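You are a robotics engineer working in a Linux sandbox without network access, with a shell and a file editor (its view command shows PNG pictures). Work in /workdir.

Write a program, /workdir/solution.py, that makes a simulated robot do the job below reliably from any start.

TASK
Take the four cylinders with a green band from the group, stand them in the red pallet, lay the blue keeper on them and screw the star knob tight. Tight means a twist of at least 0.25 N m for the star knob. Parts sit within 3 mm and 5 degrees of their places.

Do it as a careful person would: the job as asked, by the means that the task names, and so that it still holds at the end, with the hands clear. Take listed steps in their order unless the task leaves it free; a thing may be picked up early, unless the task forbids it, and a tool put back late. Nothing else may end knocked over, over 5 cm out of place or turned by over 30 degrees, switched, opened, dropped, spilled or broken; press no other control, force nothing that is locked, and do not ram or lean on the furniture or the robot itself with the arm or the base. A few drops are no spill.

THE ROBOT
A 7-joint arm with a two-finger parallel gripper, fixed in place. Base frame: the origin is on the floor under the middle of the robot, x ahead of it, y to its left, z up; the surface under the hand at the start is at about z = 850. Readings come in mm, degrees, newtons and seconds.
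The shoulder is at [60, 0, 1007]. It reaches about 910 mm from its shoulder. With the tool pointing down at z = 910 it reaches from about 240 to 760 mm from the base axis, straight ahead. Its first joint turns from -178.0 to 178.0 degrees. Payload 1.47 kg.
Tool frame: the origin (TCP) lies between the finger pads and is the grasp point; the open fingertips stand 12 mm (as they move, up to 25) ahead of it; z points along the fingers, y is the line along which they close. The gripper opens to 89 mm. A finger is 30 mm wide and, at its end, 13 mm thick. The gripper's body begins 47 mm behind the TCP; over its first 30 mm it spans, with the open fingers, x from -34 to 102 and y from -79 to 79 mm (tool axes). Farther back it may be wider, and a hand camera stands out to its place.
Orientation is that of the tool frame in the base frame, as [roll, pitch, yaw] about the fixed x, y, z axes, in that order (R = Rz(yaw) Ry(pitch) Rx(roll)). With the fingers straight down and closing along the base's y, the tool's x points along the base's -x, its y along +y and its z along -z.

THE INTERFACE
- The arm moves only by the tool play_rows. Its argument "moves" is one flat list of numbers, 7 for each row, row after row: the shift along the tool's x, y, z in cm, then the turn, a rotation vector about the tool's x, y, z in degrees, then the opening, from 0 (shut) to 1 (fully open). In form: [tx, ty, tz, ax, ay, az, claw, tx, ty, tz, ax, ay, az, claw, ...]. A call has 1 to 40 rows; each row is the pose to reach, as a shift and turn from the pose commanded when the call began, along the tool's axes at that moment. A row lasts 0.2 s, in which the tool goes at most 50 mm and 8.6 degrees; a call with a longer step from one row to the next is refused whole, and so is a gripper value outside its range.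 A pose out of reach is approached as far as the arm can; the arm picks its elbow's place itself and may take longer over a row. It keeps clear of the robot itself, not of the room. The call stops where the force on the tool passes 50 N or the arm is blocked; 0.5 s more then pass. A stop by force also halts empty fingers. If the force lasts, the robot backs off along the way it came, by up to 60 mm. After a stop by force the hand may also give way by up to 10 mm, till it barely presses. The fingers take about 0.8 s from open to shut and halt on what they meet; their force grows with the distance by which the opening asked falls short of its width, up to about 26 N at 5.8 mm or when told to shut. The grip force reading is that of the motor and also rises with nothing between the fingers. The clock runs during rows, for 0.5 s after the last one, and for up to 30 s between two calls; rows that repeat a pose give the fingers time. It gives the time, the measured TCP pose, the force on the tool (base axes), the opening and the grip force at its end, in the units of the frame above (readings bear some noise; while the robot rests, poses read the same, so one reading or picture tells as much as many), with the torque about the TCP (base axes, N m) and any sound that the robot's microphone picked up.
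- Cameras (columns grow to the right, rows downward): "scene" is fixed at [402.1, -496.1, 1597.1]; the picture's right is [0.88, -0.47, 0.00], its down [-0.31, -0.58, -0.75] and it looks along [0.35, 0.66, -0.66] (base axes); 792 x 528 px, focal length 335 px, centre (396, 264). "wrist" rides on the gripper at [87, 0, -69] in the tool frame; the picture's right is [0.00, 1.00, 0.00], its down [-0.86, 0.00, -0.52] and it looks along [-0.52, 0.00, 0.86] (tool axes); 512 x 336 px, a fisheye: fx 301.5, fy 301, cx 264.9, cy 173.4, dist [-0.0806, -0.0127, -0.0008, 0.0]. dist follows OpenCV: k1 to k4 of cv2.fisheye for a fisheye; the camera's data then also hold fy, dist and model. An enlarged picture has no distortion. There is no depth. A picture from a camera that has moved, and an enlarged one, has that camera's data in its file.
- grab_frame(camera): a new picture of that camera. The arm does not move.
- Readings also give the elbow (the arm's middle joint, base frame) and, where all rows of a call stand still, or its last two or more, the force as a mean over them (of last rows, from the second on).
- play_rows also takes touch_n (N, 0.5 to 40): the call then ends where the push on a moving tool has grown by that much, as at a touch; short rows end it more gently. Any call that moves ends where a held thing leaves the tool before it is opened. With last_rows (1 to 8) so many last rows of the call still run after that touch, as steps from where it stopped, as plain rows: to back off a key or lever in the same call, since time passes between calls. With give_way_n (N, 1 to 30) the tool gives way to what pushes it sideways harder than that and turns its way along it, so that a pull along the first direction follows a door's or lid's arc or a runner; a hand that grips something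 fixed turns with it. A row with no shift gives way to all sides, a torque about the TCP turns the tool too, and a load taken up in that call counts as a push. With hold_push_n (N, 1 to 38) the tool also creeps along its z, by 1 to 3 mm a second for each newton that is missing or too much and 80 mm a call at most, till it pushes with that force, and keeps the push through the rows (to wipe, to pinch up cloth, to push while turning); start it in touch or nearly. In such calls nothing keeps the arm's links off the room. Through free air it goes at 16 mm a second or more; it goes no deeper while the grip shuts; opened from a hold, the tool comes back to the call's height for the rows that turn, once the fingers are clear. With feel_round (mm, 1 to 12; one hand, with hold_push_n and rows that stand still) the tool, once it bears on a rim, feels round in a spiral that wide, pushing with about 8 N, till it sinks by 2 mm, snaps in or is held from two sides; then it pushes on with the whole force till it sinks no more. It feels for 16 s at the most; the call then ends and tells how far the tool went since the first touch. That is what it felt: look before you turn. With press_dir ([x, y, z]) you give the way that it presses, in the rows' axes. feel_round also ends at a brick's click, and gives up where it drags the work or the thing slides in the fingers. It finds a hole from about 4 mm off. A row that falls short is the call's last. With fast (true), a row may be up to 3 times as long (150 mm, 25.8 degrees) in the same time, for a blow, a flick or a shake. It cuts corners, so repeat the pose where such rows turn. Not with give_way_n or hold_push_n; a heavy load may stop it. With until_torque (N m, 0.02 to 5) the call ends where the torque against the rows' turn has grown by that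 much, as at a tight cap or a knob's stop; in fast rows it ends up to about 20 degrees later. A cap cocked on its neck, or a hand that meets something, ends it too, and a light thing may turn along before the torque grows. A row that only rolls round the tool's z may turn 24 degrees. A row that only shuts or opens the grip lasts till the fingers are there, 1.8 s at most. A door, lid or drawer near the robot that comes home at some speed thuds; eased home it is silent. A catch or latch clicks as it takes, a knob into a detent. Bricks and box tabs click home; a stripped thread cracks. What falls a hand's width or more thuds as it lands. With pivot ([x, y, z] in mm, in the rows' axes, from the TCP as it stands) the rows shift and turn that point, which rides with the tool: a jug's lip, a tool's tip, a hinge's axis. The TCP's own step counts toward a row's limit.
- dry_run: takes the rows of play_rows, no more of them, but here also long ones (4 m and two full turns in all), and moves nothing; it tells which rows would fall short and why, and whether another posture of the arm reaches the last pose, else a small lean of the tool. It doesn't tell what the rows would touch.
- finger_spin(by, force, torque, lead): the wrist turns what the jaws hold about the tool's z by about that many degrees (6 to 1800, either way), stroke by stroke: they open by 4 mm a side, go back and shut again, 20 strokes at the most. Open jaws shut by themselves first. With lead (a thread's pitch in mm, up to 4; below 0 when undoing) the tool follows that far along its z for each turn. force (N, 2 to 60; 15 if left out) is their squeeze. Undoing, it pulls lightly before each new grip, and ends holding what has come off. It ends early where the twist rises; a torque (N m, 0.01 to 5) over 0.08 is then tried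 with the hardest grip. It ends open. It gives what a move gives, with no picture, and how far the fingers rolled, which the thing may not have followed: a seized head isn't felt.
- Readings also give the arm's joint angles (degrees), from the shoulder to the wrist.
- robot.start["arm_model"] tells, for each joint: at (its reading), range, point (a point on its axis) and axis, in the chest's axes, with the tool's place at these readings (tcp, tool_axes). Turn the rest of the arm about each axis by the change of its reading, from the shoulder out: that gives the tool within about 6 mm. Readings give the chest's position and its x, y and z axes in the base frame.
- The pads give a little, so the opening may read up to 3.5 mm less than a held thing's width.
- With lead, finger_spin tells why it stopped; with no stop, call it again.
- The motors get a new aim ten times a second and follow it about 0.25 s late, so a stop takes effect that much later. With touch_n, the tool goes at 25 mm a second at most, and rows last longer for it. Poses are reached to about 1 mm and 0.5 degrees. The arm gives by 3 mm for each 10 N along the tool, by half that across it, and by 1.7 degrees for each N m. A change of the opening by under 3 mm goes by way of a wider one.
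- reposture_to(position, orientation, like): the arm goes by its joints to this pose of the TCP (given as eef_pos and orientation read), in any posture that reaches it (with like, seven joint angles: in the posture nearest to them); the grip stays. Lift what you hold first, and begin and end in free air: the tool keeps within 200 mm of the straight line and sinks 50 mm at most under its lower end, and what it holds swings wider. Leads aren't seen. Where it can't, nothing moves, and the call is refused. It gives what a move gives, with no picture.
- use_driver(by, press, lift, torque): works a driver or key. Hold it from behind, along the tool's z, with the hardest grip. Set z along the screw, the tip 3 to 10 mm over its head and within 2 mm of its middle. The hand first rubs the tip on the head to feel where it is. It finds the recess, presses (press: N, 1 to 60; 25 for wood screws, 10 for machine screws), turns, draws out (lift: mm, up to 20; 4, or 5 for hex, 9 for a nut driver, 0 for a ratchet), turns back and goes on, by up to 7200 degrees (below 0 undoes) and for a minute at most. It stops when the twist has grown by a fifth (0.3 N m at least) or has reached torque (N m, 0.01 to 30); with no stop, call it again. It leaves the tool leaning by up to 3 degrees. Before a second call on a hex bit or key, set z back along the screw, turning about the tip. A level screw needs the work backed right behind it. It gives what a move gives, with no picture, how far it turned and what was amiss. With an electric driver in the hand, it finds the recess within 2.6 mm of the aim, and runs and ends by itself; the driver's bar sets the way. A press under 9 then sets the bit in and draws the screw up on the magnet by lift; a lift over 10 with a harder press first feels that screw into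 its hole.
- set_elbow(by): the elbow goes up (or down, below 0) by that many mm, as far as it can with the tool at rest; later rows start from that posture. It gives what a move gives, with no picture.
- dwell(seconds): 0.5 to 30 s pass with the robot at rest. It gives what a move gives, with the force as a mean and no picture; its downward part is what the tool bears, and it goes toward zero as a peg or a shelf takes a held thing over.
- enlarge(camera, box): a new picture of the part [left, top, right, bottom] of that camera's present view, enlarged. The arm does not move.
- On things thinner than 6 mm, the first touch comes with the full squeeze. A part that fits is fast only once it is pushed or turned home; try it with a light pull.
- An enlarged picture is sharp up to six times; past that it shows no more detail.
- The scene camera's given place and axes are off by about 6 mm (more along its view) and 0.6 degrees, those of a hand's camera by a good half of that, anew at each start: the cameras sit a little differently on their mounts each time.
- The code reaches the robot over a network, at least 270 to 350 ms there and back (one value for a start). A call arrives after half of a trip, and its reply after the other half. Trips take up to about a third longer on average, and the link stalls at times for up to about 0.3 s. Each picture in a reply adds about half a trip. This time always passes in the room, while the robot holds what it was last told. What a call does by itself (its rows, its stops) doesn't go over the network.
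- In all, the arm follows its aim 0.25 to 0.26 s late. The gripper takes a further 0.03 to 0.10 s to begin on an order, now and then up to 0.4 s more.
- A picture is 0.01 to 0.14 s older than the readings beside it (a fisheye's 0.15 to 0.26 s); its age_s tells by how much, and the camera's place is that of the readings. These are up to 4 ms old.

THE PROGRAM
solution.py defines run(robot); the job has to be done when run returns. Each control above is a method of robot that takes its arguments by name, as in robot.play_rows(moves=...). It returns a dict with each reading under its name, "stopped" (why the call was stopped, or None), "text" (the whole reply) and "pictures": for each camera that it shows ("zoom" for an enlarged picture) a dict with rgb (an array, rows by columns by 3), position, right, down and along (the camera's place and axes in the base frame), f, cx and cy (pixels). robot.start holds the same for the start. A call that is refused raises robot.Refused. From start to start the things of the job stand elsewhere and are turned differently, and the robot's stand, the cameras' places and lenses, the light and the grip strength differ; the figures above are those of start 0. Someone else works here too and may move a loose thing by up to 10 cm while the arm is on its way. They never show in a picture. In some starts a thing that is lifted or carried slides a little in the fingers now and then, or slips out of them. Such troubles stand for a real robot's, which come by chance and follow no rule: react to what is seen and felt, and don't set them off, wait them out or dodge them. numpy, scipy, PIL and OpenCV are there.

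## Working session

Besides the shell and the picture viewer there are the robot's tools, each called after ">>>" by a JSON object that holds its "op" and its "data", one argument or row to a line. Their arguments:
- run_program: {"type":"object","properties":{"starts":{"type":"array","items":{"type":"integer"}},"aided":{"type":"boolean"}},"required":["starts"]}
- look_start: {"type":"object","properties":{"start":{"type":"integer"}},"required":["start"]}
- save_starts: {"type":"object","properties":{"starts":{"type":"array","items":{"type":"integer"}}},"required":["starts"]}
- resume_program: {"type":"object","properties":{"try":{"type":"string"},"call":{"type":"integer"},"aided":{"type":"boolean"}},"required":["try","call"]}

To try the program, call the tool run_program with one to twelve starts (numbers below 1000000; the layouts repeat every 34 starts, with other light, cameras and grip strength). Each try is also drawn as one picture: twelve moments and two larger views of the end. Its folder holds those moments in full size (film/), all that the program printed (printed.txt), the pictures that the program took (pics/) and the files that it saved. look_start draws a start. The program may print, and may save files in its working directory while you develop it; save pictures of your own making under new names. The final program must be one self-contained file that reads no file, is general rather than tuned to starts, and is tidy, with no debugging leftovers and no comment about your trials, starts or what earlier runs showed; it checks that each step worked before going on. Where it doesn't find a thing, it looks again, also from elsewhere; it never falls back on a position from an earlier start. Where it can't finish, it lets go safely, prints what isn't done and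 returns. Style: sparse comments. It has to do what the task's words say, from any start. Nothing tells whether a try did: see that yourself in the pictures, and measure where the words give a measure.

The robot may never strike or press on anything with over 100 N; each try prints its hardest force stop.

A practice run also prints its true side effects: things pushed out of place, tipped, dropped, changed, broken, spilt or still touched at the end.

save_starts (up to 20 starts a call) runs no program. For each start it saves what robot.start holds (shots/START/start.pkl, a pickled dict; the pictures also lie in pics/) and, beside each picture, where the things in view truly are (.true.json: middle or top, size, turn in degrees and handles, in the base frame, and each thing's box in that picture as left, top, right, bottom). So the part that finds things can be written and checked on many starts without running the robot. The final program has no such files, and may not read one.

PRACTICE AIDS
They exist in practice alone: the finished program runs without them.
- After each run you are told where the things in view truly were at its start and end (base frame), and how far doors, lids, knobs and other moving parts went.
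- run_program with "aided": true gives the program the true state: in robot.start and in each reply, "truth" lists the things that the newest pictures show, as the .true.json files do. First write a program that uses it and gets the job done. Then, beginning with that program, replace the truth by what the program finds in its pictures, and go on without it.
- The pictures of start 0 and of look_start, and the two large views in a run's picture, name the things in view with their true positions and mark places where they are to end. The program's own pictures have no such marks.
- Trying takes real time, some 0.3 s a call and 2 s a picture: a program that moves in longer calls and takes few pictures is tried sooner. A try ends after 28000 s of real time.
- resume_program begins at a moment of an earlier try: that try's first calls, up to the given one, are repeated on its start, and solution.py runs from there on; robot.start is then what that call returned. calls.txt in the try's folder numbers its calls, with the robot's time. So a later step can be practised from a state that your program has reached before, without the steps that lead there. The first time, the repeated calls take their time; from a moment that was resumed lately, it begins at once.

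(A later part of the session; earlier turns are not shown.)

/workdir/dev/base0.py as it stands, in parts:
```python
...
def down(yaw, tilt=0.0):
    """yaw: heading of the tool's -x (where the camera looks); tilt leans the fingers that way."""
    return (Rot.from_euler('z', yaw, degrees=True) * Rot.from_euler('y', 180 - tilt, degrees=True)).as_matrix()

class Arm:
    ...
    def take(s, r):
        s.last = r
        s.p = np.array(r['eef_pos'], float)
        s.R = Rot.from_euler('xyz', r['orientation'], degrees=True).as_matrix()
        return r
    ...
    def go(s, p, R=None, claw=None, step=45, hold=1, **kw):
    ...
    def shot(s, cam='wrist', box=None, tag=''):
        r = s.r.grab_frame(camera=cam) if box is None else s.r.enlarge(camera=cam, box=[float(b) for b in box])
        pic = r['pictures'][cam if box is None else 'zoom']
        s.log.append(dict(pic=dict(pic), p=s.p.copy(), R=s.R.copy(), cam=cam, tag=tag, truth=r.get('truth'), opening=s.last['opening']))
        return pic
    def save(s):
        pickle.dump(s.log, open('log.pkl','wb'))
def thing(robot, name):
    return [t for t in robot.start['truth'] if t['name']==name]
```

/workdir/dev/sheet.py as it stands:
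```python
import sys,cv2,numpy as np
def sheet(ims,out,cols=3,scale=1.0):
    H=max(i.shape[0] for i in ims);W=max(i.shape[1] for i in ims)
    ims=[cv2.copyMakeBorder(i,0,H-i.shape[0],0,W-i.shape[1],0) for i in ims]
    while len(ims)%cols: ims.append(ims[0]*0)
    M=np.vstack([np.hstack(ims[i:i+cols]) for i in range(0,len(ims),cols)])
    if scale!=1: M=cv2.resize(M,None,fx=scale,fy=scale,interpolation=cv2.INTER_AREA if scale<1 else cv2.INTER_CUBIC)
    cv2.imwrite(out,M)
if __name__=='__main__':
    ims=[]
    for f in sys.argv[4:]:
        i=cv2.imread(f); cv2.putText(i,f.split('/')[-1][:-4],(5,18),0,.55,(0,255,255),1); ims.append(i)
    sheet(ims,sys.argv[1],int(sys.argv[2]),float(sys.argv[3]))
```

View /workdir/pics/a.png

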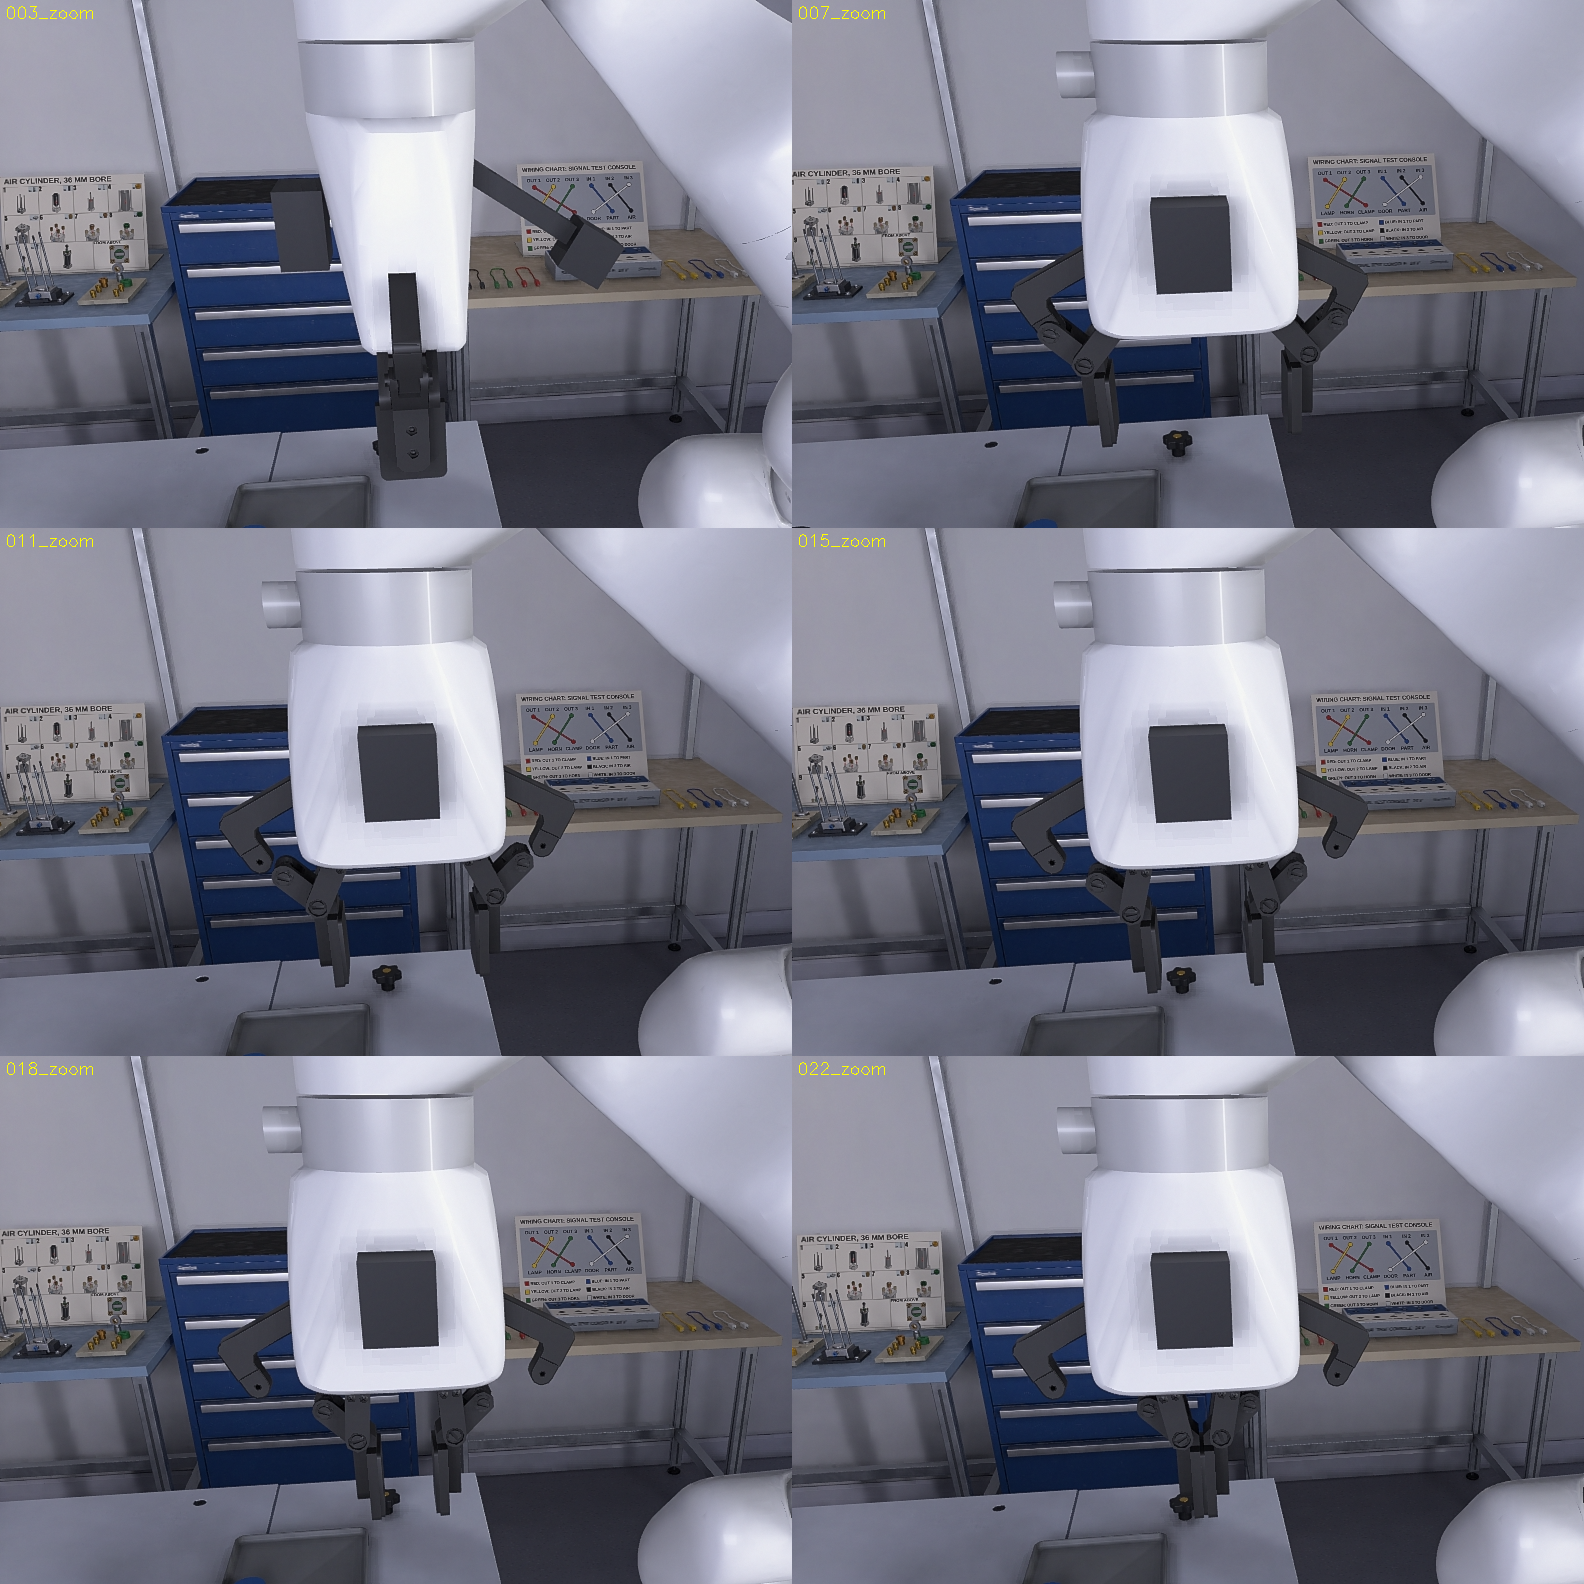

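View /workdir/pics/b.png

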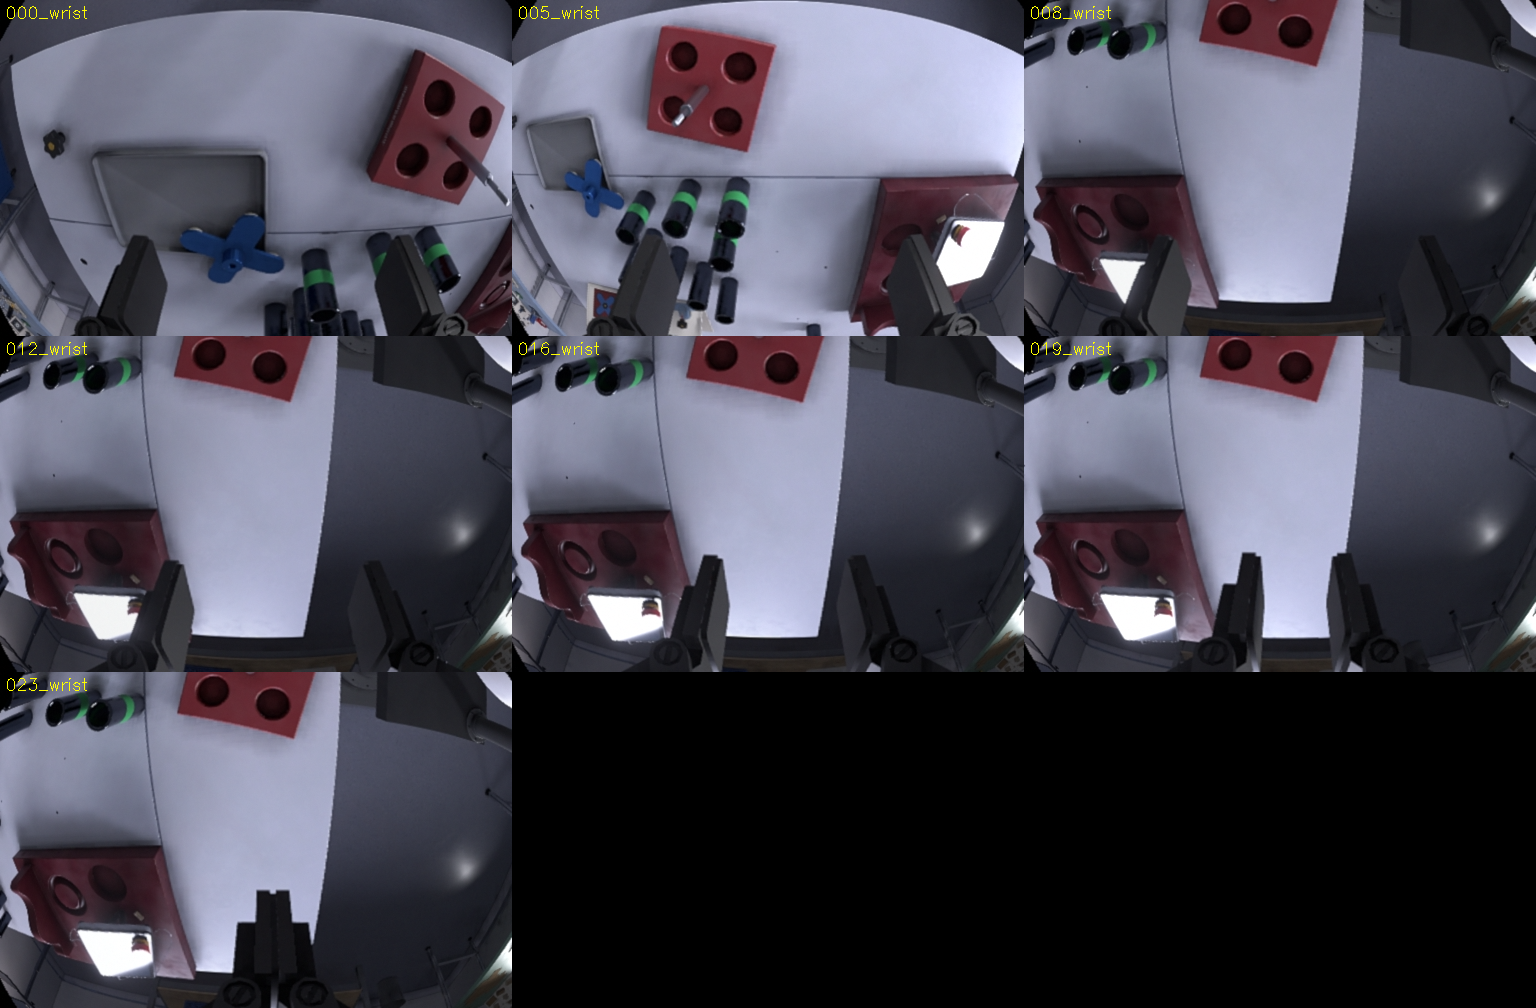

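```bash
cd /workdir; python3 -c "
import pickle,numpy as np
for s in range(34):
    d=pickle.load(open(f'shots/{s}/start.pkl','rb'))
    w=d['pictures']['wrist']
    print(s,d['eef_pos'],d['joint angles'],d['chest position'],d['opening'],w['f'],w['cx'],w['cy'],w['dist'],np.round(w['position']-d['eef_pos'],1), [k for k in d if 'allow' in k])
"; python3 dev/sheet.py pics/b.png 3 1 shots/{1,2,3,4,5,6,7,8,9,10,11,12}/pics/000_wrist.png
```

```text
0 [80.6, 382.5, 1198.6] [86.5, -12.8, 0.3, 91.9, 0.1, 100.9, -93.2] [-0.0, 0.5, 1006.2] 88.8 301.5 264.9 173.4 [-0.0806 -0.0127 -0.0008  0.    ] [-86.   -1.   69.8] []
1 [137.8, 423.8, 1173.3] [79.3, -5.7, 0.3, 89.2, 0.0, 96.5, -100.4] [0.3, 1.1, 1006.5] 88.8 301.5 264.9 173.4 [-0.0806 -0.0127 -0.0008  0.    ] [-88.2  -0.3  67.9] []
2 [396.8, 268.5, 1158.9] [37.4, -6.5, 1.1, 92.3, 0.1, 94.2, -141.6] [-0.4, -0.2, 1008.0] 89.0 301.5 264.9 173.4 [-0.0806 -0.0127 -0.0008  0.    ] [-87.9   1.4  69.8] []
3 [289.3, 135.2, 1179.5] [59.0, -37.6, -15.7, 112.4, -9.8, 103.9, -135.9] [0.5, -0.1, 1007.3] 88.8 301.5 264.9 173.4 [-0.0806 -0.0127 -0.0008  0.    ] [-86.6   0.5  68.7] []
4 [373.5, -24.3, 1118.5] [59.0, -45.1, -37.9, 118.2, -26.2, 99.2, -154.2] [0.3, 0.3, 1006.7] 88.6 301.5 264.9 173.4 [-0.0806 -0.0127 -0.0008  0.    ] [-85.   -0.9  70.1] []
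5 [389.9, -32.6, 1116.6] [67.9, -47.8, -43.1, 115.8, -31.3, 101.2, -151.0] [-0.3, -0.7, 1006.5] 88.9 301.5 264.9 173.4 [-0.0806 -0.0127 -0.0008  0.    ] [-85.8  -1.3  70.3] []
6 [348.2, 278.7, 1198.1] [43.4, -9.5, 0.6, 88.7, 0.1, 100.8, -136.0] [-0.5, -0.1, 1006.4] 88.6 301.5 264.9 173.4 [-0.0806 -0.0127 -0.0008  0.    ] [-87.8  -0.3  70.2] []
7 [166.8, 441.5, 1153.5] [75.6, -2.4, 0.9, 89.1, 0.0, 93.3, -103.6] [0.3, -0.6, 1006.6] 88.5 301.5 264.9 173.4 [-0.0806 -0.0127 -0.0008  0.    ] [-85.4  -0.2  67.9] []
8 [331.5, 323.5, 1136.2] [48.4, -9.4, 1.4, 99.2, 0.2, 90.3, -130.3] [0.1, 0.8, 1005.7] 89.0 301.5 264.9 173.4 [-0.0806 -0.0127 -0.0008  0.    ] [-88.    0.4  69.7] []
9 [237.8, 377.1, 1113.3] [63.7, -11.2, 0.9, 104.8, 0.2, 86.4, -115.4] [-0.1, 0.0, 1006.5] 88.5 301.5 264.9 173.4 [-0.0806 -0.0127 -0.0008  0.    ] [-86.2   1.   69.1] []
10 [197.1, 391.4, 1136.0] [70.1, -10.9, 0.5, 100.9, 0.1, 90.0, -109.4] [-0.1, 0.3, 1006.0] 89.0 301.5 264.9 173.4 [-0.0806 -0.0127 -0.0008  0.    ] [-87.8  -0.6  68.3] []
11 [354.1, 69.8, 1125.3] [71.4, -44.3, -34.0, 118.8, -23.3, 99.3, -138.4] [1.0, 1.1, 1007.1] 88.7 301.5 264.9 173.4 [-0.0806 -0.0127 -0.0008  0.    ] [-86.4   0.2  70.4] []
12 [216.1, 395.7, 1117.3] [66.5, -9.5, 1.7, 102.4, 0.3, 87.1, -111.8] [-0.5, 0.5, 1006.3] 88.9 301.5 264.9 173.4 [-0.0806 -0.0127 -0.0008  0.    ] [-86.2  -1.   69.4] []
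13 [390.3, 267.5, 1142.9] [39.6, -8.6, -0.4, 97.4, -0.1, 91.2, -140.9] [-0.6, -0.6, 1007.3] 88.7 301.5 264.9 173.4 [-0.0806 -0.0127 -0.0008  0.    ] [-86.9  -0.2  68.2] []
14 [382.1, -105.4, 1120.0] [-25.9, -26.1, 5.7, 116.6, 2.5, 89.4, 159.1] [0.5, 0.3, 1007.6] 89.2 301.5 264.9 173.4 [-0.0806 -0.0127 -0.0008  0.    ] [-85.8  -0.9  69.7] []
15 [386.3, 114.0, 1103.9] [72.3, -34.4, -37.2, 117.6, -20.0, 91.0, -140.1] [0.2, 0.5, 1006.6] 88.6 301.5 264.9 173.4 [-0.0806 -0.0127 -0.0008  0.    ] [-86.3   0.4  70.3] []
16 [334.9, 277.4, 1131.9] [41.8, -15.7, 2.8, 106.1, 0.8, 89.6, -135.5] [0.3, 1.3, 1007.6] 88.8 301.5 264.9 173.4 [-0.0806 -0.0127 -0.0008  0.    ] [-87.5  -1.7  69.2] []
17 [195.8, 374.9, 1108.8] [68.1, -14.8, 1.7, 109.1, 0.4, 85.7, -110.4] [-0.6, -0.6, 1007.1] 88.7 301.5 264.9 173.4 [-0.0806 -0.0127 -0.0008  0.    ] [-86.9   1.1  69. ] []
18 [177.5, 474.4, 1139.7] [75.9, 4.3, 0.2, 83.3, 0.0, 92.4, -104.0] [-0.6, -0.1, 1007.2] 88.7 301.5 264.9 173.4 [-0.0806 -0.0127 -0.0008  0.    ] [-84.5  -0.6  70. ] []
19 [124.0, 445.8, 1189.1] [80.6, -0.5, 1.2, 80.7, 0.0, 99.8, -98.2] [0.2, 0.5, 1007.4] 88.9 301.5 264.9 173.4 [-0.0806 -0.0127 -0.0008  0.    ] [-88.2   0.5  67.7] []
20 [354.1, 232.8, 1172.9] [49.4, -16.6, -8.6, 99.8, -2.5, 96.6, -139.2] [-0.3, -1.1, 1006.9] 88.6 301.5 264.9 173.4 [-0.0806 -0.0127 -0.0008  0.    ] [-85.1   1.5  68.2] []
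21 [338.1, -328.9, 1139.4] [-49.5, -7.7, -0.3, 97.0, 0.0, 90.7, 130.2] [1.0, -0.3, 1006.8] 88.9 301.5 264.9 173.4 [-0.0806 -0.0127 -0.0008  0.    ] [-87.9   0.5  69.3] []
22 [-40.0, 396.9, 1203.0] [103.0, -7.4, 0.9, 85.6, 0.1, 101.8, -76.1] [0.7, 0.4, 1007.4] 88.5 301.5 264.9 173.4 [-0.0806 -0.0127 -0.0008  0.    ] [-84.3   0.7  69.6] []
23 [289.5, 138.0, 1178.1] [59.2, -37.6, -15.6, 112.8, -9.7, 103.6, -135.6] [1.1, 1.0, 1006.9] 89.0 301.5 264.9 173.4 [-0.0806 -0.0127 -0.0008  0.    ] [-87.9   1.3  69.4] []
24 [390.1, 120.7, 1133.2] [75.4, -32.3, -37.8, 111.2, -19.2, 95.1, -139.6] [0.6, 0.3, 1007.5] 88.9 301.5 264.9 173.4 [-0.0806 -0.0127 -0.0008  0.    ] [-85.4  -1.1  69.9] []
25 [294.9, 122.1, 1169.2] [55.8, -38.7, -15.8, 115.0, -10.0, 102.5, -138.8] [-0.2, 0.1, 1006.9] 88.9 301.5 264.9 173.4 [-0.0806 -0.0127 -0.0008  0.    ] [-83.8  -0.7  69.2] []
26 [128.5, 442.9, 1100.6] [80.1, -5.7, 1.1, 101.2, 0.1, 84.5, -98.9] [-1.0, 0.4, 1007.2] 89.0 301.5 264.9 173.4 [-0.0806 -0.0127 -0.0008  0.    ] [-88.1  -1.1  69.9] []
27 [339.9, 162.6, 1153.9] [65.6, -30.7, -23.5, 111.3, -11.9, 97.1, -136.4] [0.1, -0.6, 1006.9] 88.6 301.5 264.9 173.4 [-0.0806 -0.0127 -0.0008  0.    ] [-87.8  -0.6  69.1] []
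28 [48.8, 415.3, 1155.2] [90.7, -9.7, 0.8, 96.4, 0.1, 93.3, -88.6] [0.3, 0.3, 1007.8] 88.7 301.5 264.9 173.4 [-0.0806 -0.0127 -0.0008  0.    ] [-86.6   2.2  68.5] []
29 [163.9, 324.5, 1144.7] [68.9, -24.3, 2.5, 111.3, 1.0, 93.0, -108.8] [1.0, 0.5, 1006.3] 88.7 301.5 264.9 173.4 [-0.0806 -0.0127 -0.0008  0.    ] [-88.5   1.4  69.8] []
30 [391.3, 20.3, 1123.6] [69.8, -42.5, -40.6, 114.8, -26.5, 99.0, -147.0] [0.3, 0.8, 1006.8] 88.7 301.5 264.9 173.4 [-0.0806 -0.0127 -0.0008  0.    ] [-87.5   2.   71.2] []
31 [265.3, 423.4, 1175.5] [61.9, 2.7, 2.2, 79.3, -0.1, 98.0, -115.8] [-0.3, 1.8, 1007.7] 88.9 301.5 264.9 173.4 [-0.0806 -0.0127 -0.0008  0.    ] [-87.    0.9  69.8] []
32 [297.1, 119.6, 1190.2] [61.3, -38.0, -18.5, 110.1, -11.7, 106.1, -136.8] [-0.1, 0.5, 1007.2] 88.6 301.5 264.9 173.4 [-0.0806 -0.0127 -0.0008  0.    ] [-86.1  -0.4  69.4] []
33 [373.7, 154.4, 1112.7] [70.7, -30.0, -31.9, 115.7, -15.3, 90.4, -137.8] [-0.0, -0.1, 1007.2] 88.9 301.5 264.9 173.4 [-0.0806 -0.0127 -0.0008  0.    ] [-84.6   0.1  70.7] []
```

View /workdir/pics/b.png

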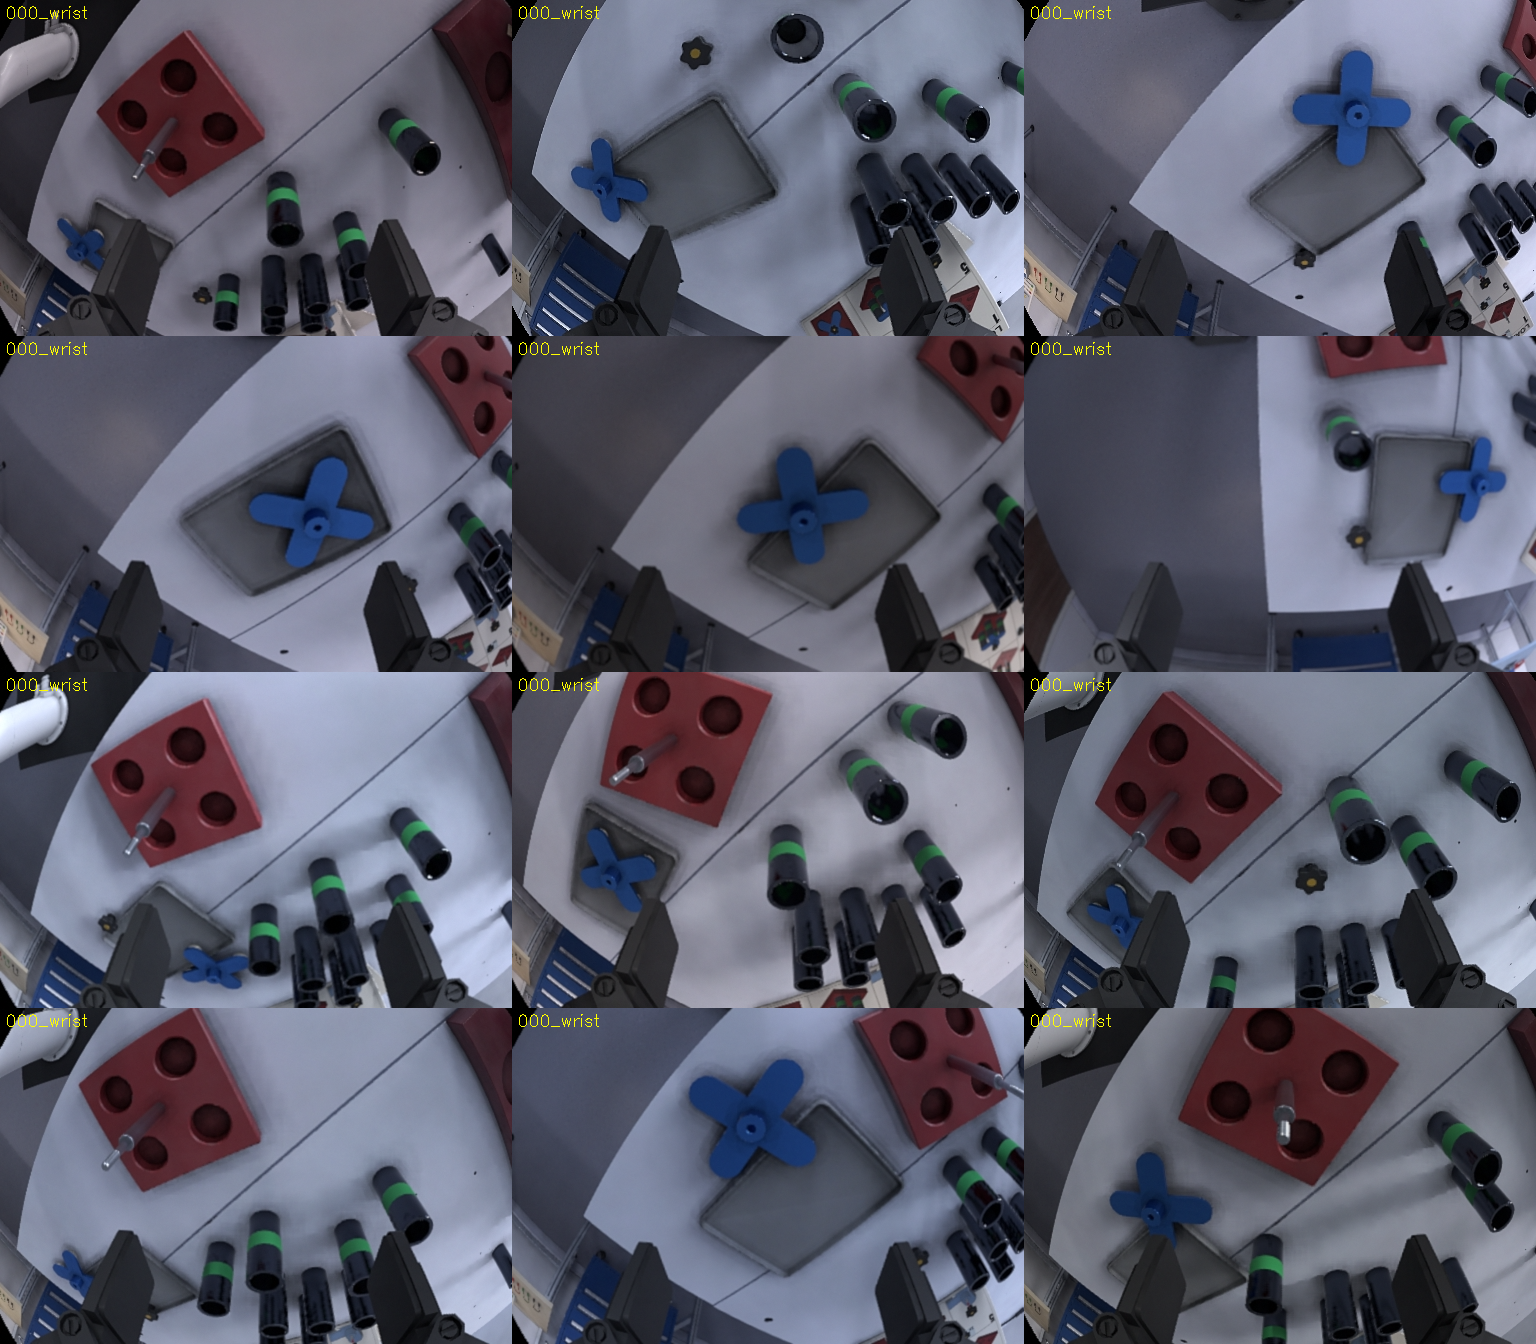

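```bash
cd /workdir; python3 -c "
import pickle,numpy as np
from scipy.spatial.transform import Rotation as Rot
np.set_printoptions(precision=2,suppress=True)
L=pickle.load(open('runs/004_start14/log.pkl','rb'))
for e in L:
    if e['cam']!='wrist': continue
    p=e['pic'];C=np.array([p['right'],p['down'],p['along']]).T
    print(e['p'],p['position'],e['R'].T@(p['position']-e['p']),Rot.from_matrix(e['R'].T@C).as_euler('xyz',degrees=True), Rot.from_matrix(C).as_euler('xyz',degrees=True))
"; cat runs/004_start14/calls.txt
```

```text
[ 399.7  250.2 1249.9] [ 313.4  248.6 1318.4] [ 86.18  -1.84 -68.64] [-31.1   -0.03  90.03] [148.8    0.23  89.97]
[ 399.1  249.6 1246.2] [ 398.5  162.4 1316.6] [ 87.2    0.05 -70.4 ] [-31.13   0.    89.9 ] [148.87   0.2  179.9 ]
[ 399.5  251.3 1250.8] [ 401.1  162.4 1319.9] [ 88.79  -0.74 -69.26] [-31.1    0.06  90.05] [ 148.8    -0.26 -179.65]
[ 400.6  248.6 1250.7] [ 400.9  160.6 1319.2] [ 87.88  -0.09 -68.65] [-31.15  -0.07  90.08] [148.75  -0.23 179.82]
[ 398.8  251.  1248.1] [ 399.4  163.9 1318.7] [ 87.1  -1.  -70.6] [-31.15   0.02  90.06] [148.85   0.18 179.84]
[ 402.   249.7 1250.7] [ 402.1  162.6 1320.7] [ 87.1  -0.5 -70. ] [-31.11  -0.01  89.97] [148.89   0.21 179.93]
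1 2.9 s play_rows
2 4.8 s play_rows
3 5.1 s enlarge
4 5.7 s grab_frame
5 9.9 s play_rows
6 10.2 s enlarge
7 10.8 s grab_frame
8 13.1 s play_rows
9 13.5 s enlarge
10 14.0 s grab_frame
11 16.3 s play_rows
12 16.7 s enlarge
13 17.2 s grab_frame
14 19.4 s play_rows
15 19.8 s enlarge
16 20.3 s grab_frame
17 22.6 s play_rows
18 22.9 s enlarge
19 23.5 s grab_frame
20 24.0 s dry_run
21 25.8 s dwell
```

```bash
cd /workdir/dev; cat >> base0.py <<'E'

def proj(pic, P):
    d = np.atleast_2d(P) - pic['position']
    x, y, z = d@pic['right'], d@pic['down'], d@pic['along']
    if 'dist' in pic:
        r = np.hypot(x, y); t = np.arctan2(r, z); k = pic['dist']
        td = t*(1+k[0]*t**2+k[1]*t**4+k[2]*t**6+k[3]*t**8); s = td/np.maximum(r,1e-9)
        return np.c_[pic['cx']+pic['f']*x*s, pic['cy']+pic['fy']*y*s]
    return np.c_[pic['cx']+pic['f']*x/z, pic['cy']+pic['f']*y/z]
def wristcam(a):
    w = dict(a.r.start['pictures']['wrist']); R=a.R
    w.update(position=a.p+R@[87,0,-69], right=R@[0,1,0], down=R@[-.856,0,-.517], along=R@[-.517,0,.856])
    return w
def zoom(a, P, half, tag=''):
    w = wristcam(a); u,v = proj(w,P)[0]; h = half*301/np.linalg.norm(np.array(P)-w['position'])
    return a.shot('wrist',[max(0,u-h),max(0,v-h),min(512,u+h),min(336,v+h)],tag)
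E
cat > e2.py <<'E'
def run(robot):
    a = Arm(robot)
    P = np.array(thing(robot,'transfer pallet')[0]['centre']); P[2]=880
    h = np.degrees(np.arctan2(P[1],P[0]-60))
    def at(yaw, z, back=40, tilt=0):
        R = down(yaw, tilt); e=np.array([np.cos(np.radians(yaw)),np.sin(np.radians(yaw)),0])
        return np.array([P[0],P[1],z])-back*e, R
    p,R = at(h+180,1120)
    r = robot.reposture_to(position=list(p), orientation=list(Rot.from_matrix(R).as_euler('xyz',degrees=True)), like=[h,-10,0,95,0,95,0])
    a.take(r); print(r['text'])
    for k in range(3):
        zoom(a,P,135,'still')
        a.take(robot.play_rows(moves=[0,0,0,0,0,0,1]*2)); print(a.p)
    for d in ([.1,0,0],[.1,0,0],[-.1,0,0],[-.1,0,0],[0,.1,0],[0,.1,0],[0,-.2,0],[0,0,.1],[0,0,-.1],[2,0,0],[-2,0,0],[0,2,0],[0,-2,0]):
        a.take(robot.play_rows(moves=[*d,0,0,0,1]*3)); print(d,a.p)
        zoom(a,P,135,f'step {d}')
    for dy,z,back,tilt in ((0,1080,40,0),(50,1080,40,0),(100,1100,40,0),(145,1080,40,0),(70,1200,90,0),(0,1100,-60,-25),(-50,1080,40,0),(-100,1100,40,0),(-145,1080,40,0),(-70,1070,150,20)):
        p,R = at(h+180+dy,z,back,tilt)
        a.go(p,R,hold=3)
        zoom(a,P+[0,0,10],135,'ring'); a.shot()
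    a.save()
E
cat base0.py e2.py > ../solution.py
```

```text
(no output)
```

>>> {"op": "run_program", "data": {
  "starts": [0],
  "aided": true
}}

```text
start 0: the program ran to its end; ended at 70 s after 63 calls; force stops 0; side effects: none; picture: runs/005_start0/film.png
truly, at the start (base frame, mm): transfer pallet middle [186.0, 324.0, 936.0], turned 77.0 degrees; banded cylinder middle [324.0, 483.0, 909.0], turned 151.0 degrees; banded cylinder middle [544.0, 306.0, 909.0], turned 142.0 degrees; banded cylinder middle [363.0, 696.0, 909.0], turned 90.0 degrees; banded cylinder middle [184.0, 575.0, 909.0], turned -93.0 degrees; keeper cross middle [403.0, 110.0, 874.0], turned -20.0 degrees; star knob middle [549.0, 103.0, 869.0], turned -30.0 degrees
truly, at the end (base frame, mm): transfer pallet middle [186.0, 324.0, 936.0], turned 77.0 degrees; banded cylinder middle [324.0, 483.0, 909.0], turned 151.0 degrees; banded cylinder middle [544.0, 306.0, 909.0], turned 142.0 degrees; banded cylinder middle [363.0, 696.0, 909.0], turned 90.0 degrees; banded cylinder middle [184.0, 575.0, 909.0], turned -93.0 degrees; keeper cross middle [403.0, 110.0, 874.0], turned -20.0 degrees; star knob middle [549.0, 103.0, 869.0], turned -30.0 degrees; black cylinder middle [490.0, 443.0, 909.0], turned 66.0 degrees; black cylinder middle [488.0, 517.0, 909.0], turned 29.0 degrees; black cylinder middle [564.0, 443.0, 909.0], turned 103.0 degrees; keeper tray middle [436.0, 98.0, 857.0], turned -20.0 degrees; black cylinder middle [560.0, 517.0, 909.0], turned 140.0 degrees; black cylinder middle [484.0, 590.0, 909.0], turned -8.0 degrees; black cylinder middle [484.0, 666.0, 909.0], turned -45.0 degrees
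.0, 0.0], [0.0, 0.0, 1.0]]
[ 199.8  361.4 1121.1]
[ 199.8  361.4 1121.1]
[ 199.8  361.4 1121.1]
[0.1, 0, 0] [ 200.3  362.5 1119.6]
[0.1, 0, 0] [ 201.5  363.3 1120.2]
[-0.1, 0, 0] [ 201.5  362.6 1120.3]
[-0.1, 0, 0] [ 199.8  360.1 1120.9]
[0, 0.1, 0] [ 202.   361.1 1120.2]
[0, 0.1, 0] [ 201.6  360.5 1120. ]
[0, -0.2, 0] [ 199.4  360.9 1120. ]
[0, 0, 0.1] [ 199.1  361.6 1119.3]
[0, 0, -0.1] [ 198.6  361.2 1120.1]
[2, 0, 0] [ 206.7  379.5 1118.2]
[-2, 0, 0] [ 199.3  362.2 1120.7]
[0, 2, 0] [ 218.3  353.1 1119.8]
[0, -2, 0] [ 198.8  361.3 1120.5]
go [ 200.5   361.28 1080.  ] err [ 2.5  -0.48  0.8 ] [ 0.2  -0.3   0.15] F [0.9, -0.4, 0.5] T [0.0, -0.01, -0.02] open 88.8 0.1 stop None t 33.7 [] q [66.5, -17.3, 1.4, 115.8, 0.5, 81.8, -0.6]
go [ 166.76  359.07 1080.  ] err [ 0.54 -1.07 -2.2 ] [-0.2  -0.2   0.25] F [-0.2, -0.5, -0.5] T [0.0, -0.02, -0.02] open 88.8 0.0 stop None t 37.4 [] q [73.8, -20.5, -0.2, 119.1, -0.3, 81.4, -45.0]
go [ 146.77  331.8  1100.  ] err [-0.07  0.5   0.5 ] [ 0.1  -0.1  -0.25] F [-0.2, 0.6, -0.2] T [0.0, -0.04, 0.01] open 88.8 0.2 stop None t 41.2 [] q [83.6, -25.7, -6.1, 119.5, -2.7, 86.2, -90.7]
go [ 152.74  301.78 1080.  ] err [-1.24  0.12  2.7 ] [-0.5  -0.    0.05] F [0.3, 0.4, 0.2] T [-0.02, 0.04, -0.05] open 88.8 0.1 stop None t 44.6 [] q [92.4, -33.1, -14.0, 127.1, -7.3, 84.9, -132.5]
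go [ 118.33  383.34 1200.  ] err [-1.13  1.76 -3.4 ] [ 0.1  -0.2  -0.05] F [-0.2, 0.3, 0.6] T [0.01, -0.01, -0.01] open 88.8 0.1 stop None t 49.0 [] q [79.9, -12.0, 1.5, 91.4, 0.2, 100.7, -57.5]
go [ 164.25  268.08 1100.  ] err [1.05 0.42 0.7 ] [-0.36 -0.    0.14] F [0.9, -0.1, 0.1] T [-0.04, -0.03, 0.01] open 88.8 0.0 stop None t 53.2 [] q [62.4, -59.2, 3.7, 147.0, 4.7, 67.4, -4.4]
go [ 223.88  336.86 1080.  ] err [-1.28  1.84 -0.9 ] [ 0.1  -0.2  -0.25] F [-0.8, -0.8, 0.0] T [0.01, -0.02, 0.02] open 88.8 0.1 stop None t 57.0 [] q [43.8, -21.0, 16.6, 118.4, 6.1, 81.9, 39.5]
go [ 220.2   303.25 1100.  ] err [-0.1  -1.95  0.6 ] [ 0.2  -0.   -0.05] F [-0.8, 0.1, 0.2] T [-0.01, 0.04, 0.02] open 88.8 0.0 stop None t 60.7 [] q [35.3, -28.4, 19.7, 120.0, 9.3, 86.9, 83.5]
go [ 195.51  285.15 1080.  ] err [ 1.09 -0.35 -0.4 ] [-0.1   0.1   0.05] F [-0.3, -0.5, -0.5] T [-0.01, -0.02, 0.02] open 88.8 0.2 stop None t 64.2 [] q [25.6, -37.0, 27.1, 126.8, 15.9, 87.3, 123.3]
go [ 335.96  320.73 1070.  ] err [-0.56 -3.03  0.2 ] [ 0.05 -0.2   0.14] F [0.5, -0.3, -1.0] T [0.01, 0.0, -0.01] open 88.8 0.1 stop None t 68.5 [] q [30.3, 0.5, 10.9, 98.8, 13.5, 95.7, 42.1]
```

```bash
cd /workdir; d=$(ls -d runs/* | tail -1); cat $d/printed.txt; python3 dev/sheet.py pics/a.png 4 0.8 $(ls $d/pics/*zoom.png | tail -11)
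```

```text
time_s: 2.7
eef_pos: [199.9, 361.2, 1121.0]
orientation: [-179.9, -0.2, 68.8]
contact_force: [0.5, 1.3, 0.4]
ft_torque: [-0.01, -0.02, 0.01]
opening: 88.8
gripper_force: 0.0
joint angles: [64.9, -16.9, 3.1, 109.1, 1.0, 87.6, -1.0]
elbow: [44.3, -27.2, 1301.5]
chest position: [-0.0, 0.5, 1006.2]
chest axes: [[1.0, 0.0, 0.0], [0.0, 1.0, 0.0], [0.0, 0.0, 1.0]]
[ 199.8  361.4 1121.1]
[ 199.8  361.4 1121.1]
[ 199.8  361.4 1121.1]
[0.1, 0, 0] [ 200.3  362.5 1119.6]
[0.1, 0, 0] [ 201.5  363.3 1120.2]
[-0.1, 0, 0] [ 201.5  362.6 1120.3]
[-0.1, 0, 0] [ 199.8  360.1 1120.9]
[0, 0.1, 0] [ 202.   361.1 1120.2]
[0, 0.1, 0] [ 201.6  360.5 1120. ]
[0, -0.2, 0] [ 199.4  360.9 1120. ]
[0, 0, 0.1] [ 199.1  361.6 1119.3]
[0, 0, -0.1] [ 198.6  361.2 1120.1]
[2, 0, 0] [ 206.7  379.5 1118.2]
[-2, 0, 0] [ 199.3  362.2 1120.7]
[0, 2, 0] [ 218.3  353.1 1119.8]
[0, -2, 0] [ 198.8  361.3 1120.5]
go [ 200.5   361.28 1080.  ] err [ 2.5  -0.48  0.8 ] [ 0.2  -0.3   0.15] F [0.9, -0.4, 0.5] T [0.0, -0.01, -0.02] open 88.8 0.1 stop None t 33.7 [] q [66.5, -17.3, 1.4, 115.8, 0.5, 81.8, -0.6]
go [ 166.76  359.07 1080.  ] err [ 0.54 -1.07 -2.2 ] [-0.2  -0.2   0.25] F [-0.2, -0.5, -0.5] T [0.0, -0.02, -0.02] open 88.8 0.0 stop None t 37.4 [] q [73.8, -20.5, -0.2, 119.1, -0.3, 81.4, -45.0]
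go [ 146.77  331.8  1100.  ] err [-0.07  0.5   0.5 ] [ 0.1  -0.1  -0.25] F [-0.2, 0.6, -0.2] T [0.0, -0.04, 0.01] open 88.8 0.2 stop None t 41.2 [] q [83.6, -25.7, -6.1, 119.5, -2.7, 86.2, -90.7]
go [ 152.74  301.78 1080.  ] err [-1.24  0.12  2.7 ] [-0.5  -0.    0.05] F [0.3, 0.4, 0.2] T [-0.02, 0.04, -0.05] open 88.8 0.1 stop None t 44.6 [] q [92.4, -33.1, -14.0, 127.1, -7.3, 84.9, -132.5]
go [ 118.33  383.34 1200.  ] err [-1.13  1.76 -3.4 ] [ 0.1  -0.2  -0.05] F [-0.2, 0.3, 0.6] T [0.01, -0.01, -0.01] open 88.8 0.1 stop None t 49.0 [] q [79.9, -12.0, 1.5, 91.4, 0.2, 100.7, -57.5]
go [ 164.25  268.08 1100.  ] err [1.05 0.42 0.7 ] [-0.36 -0.    0.14] F [0.9, -0.1, 0.1] T [-0.04, -0.03, 0.01] open 88.8 0.0 stop None t 53.2 [] q [62.4, -59.2, 3.7, 147.0, 4.7, 67.4, -4.4]
go [ 223.88  336.86 1080.  ] err [-1.28  1.84 -0.9 ] [ 0.1  -0.2  -0.25] F [-0.8, -0.8, 0.0] T [0.01, -0.02, 0.02] open 88.8 0.1 stop None t 57.0 [] q [43.8, -21.0, 16.6, 118.4, 6.1, 81.9, 39.5]
go [ 220.2   303.25 1100.  ] err [-0.1  -1.95  0.6 ] [ 0.2  -0.   -0.05] F [-0.8, 0.1, 0.2] T [-0.01, 0.04, 0.02] open 88.8 0.0 stop None t 60.7 [] q [35.3, -28.4, 19.7, 120.0, 9.3, 86.9, 83.5]
go [ 195.51  285.15 1080.  ] err [ 1.09 -0.35 -0.4 ] [-0.1   0.1   0.05] F [-0.3, -0.5, -0.5] T [-0.01, -0.02, 0.02] open 88.8 0.2 stop None t 64.2 [] q [25.6, -37.0, 27.1, 126.8, 15.9, 87.3, 123.3]
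go [ 335.96  320.73 1070.  ] err [-0.56 -3.03  0.2 ] [ 0.05 -0.2   0.14] F [0.5, -0.3, -1.0] T [0.01, 0.0, -0.01] open 88.8 0.1 stop None t 68.5 [] q [30.3, 0.5, 10.9, 98.8, 13.5, 95.7, 42.1]
```

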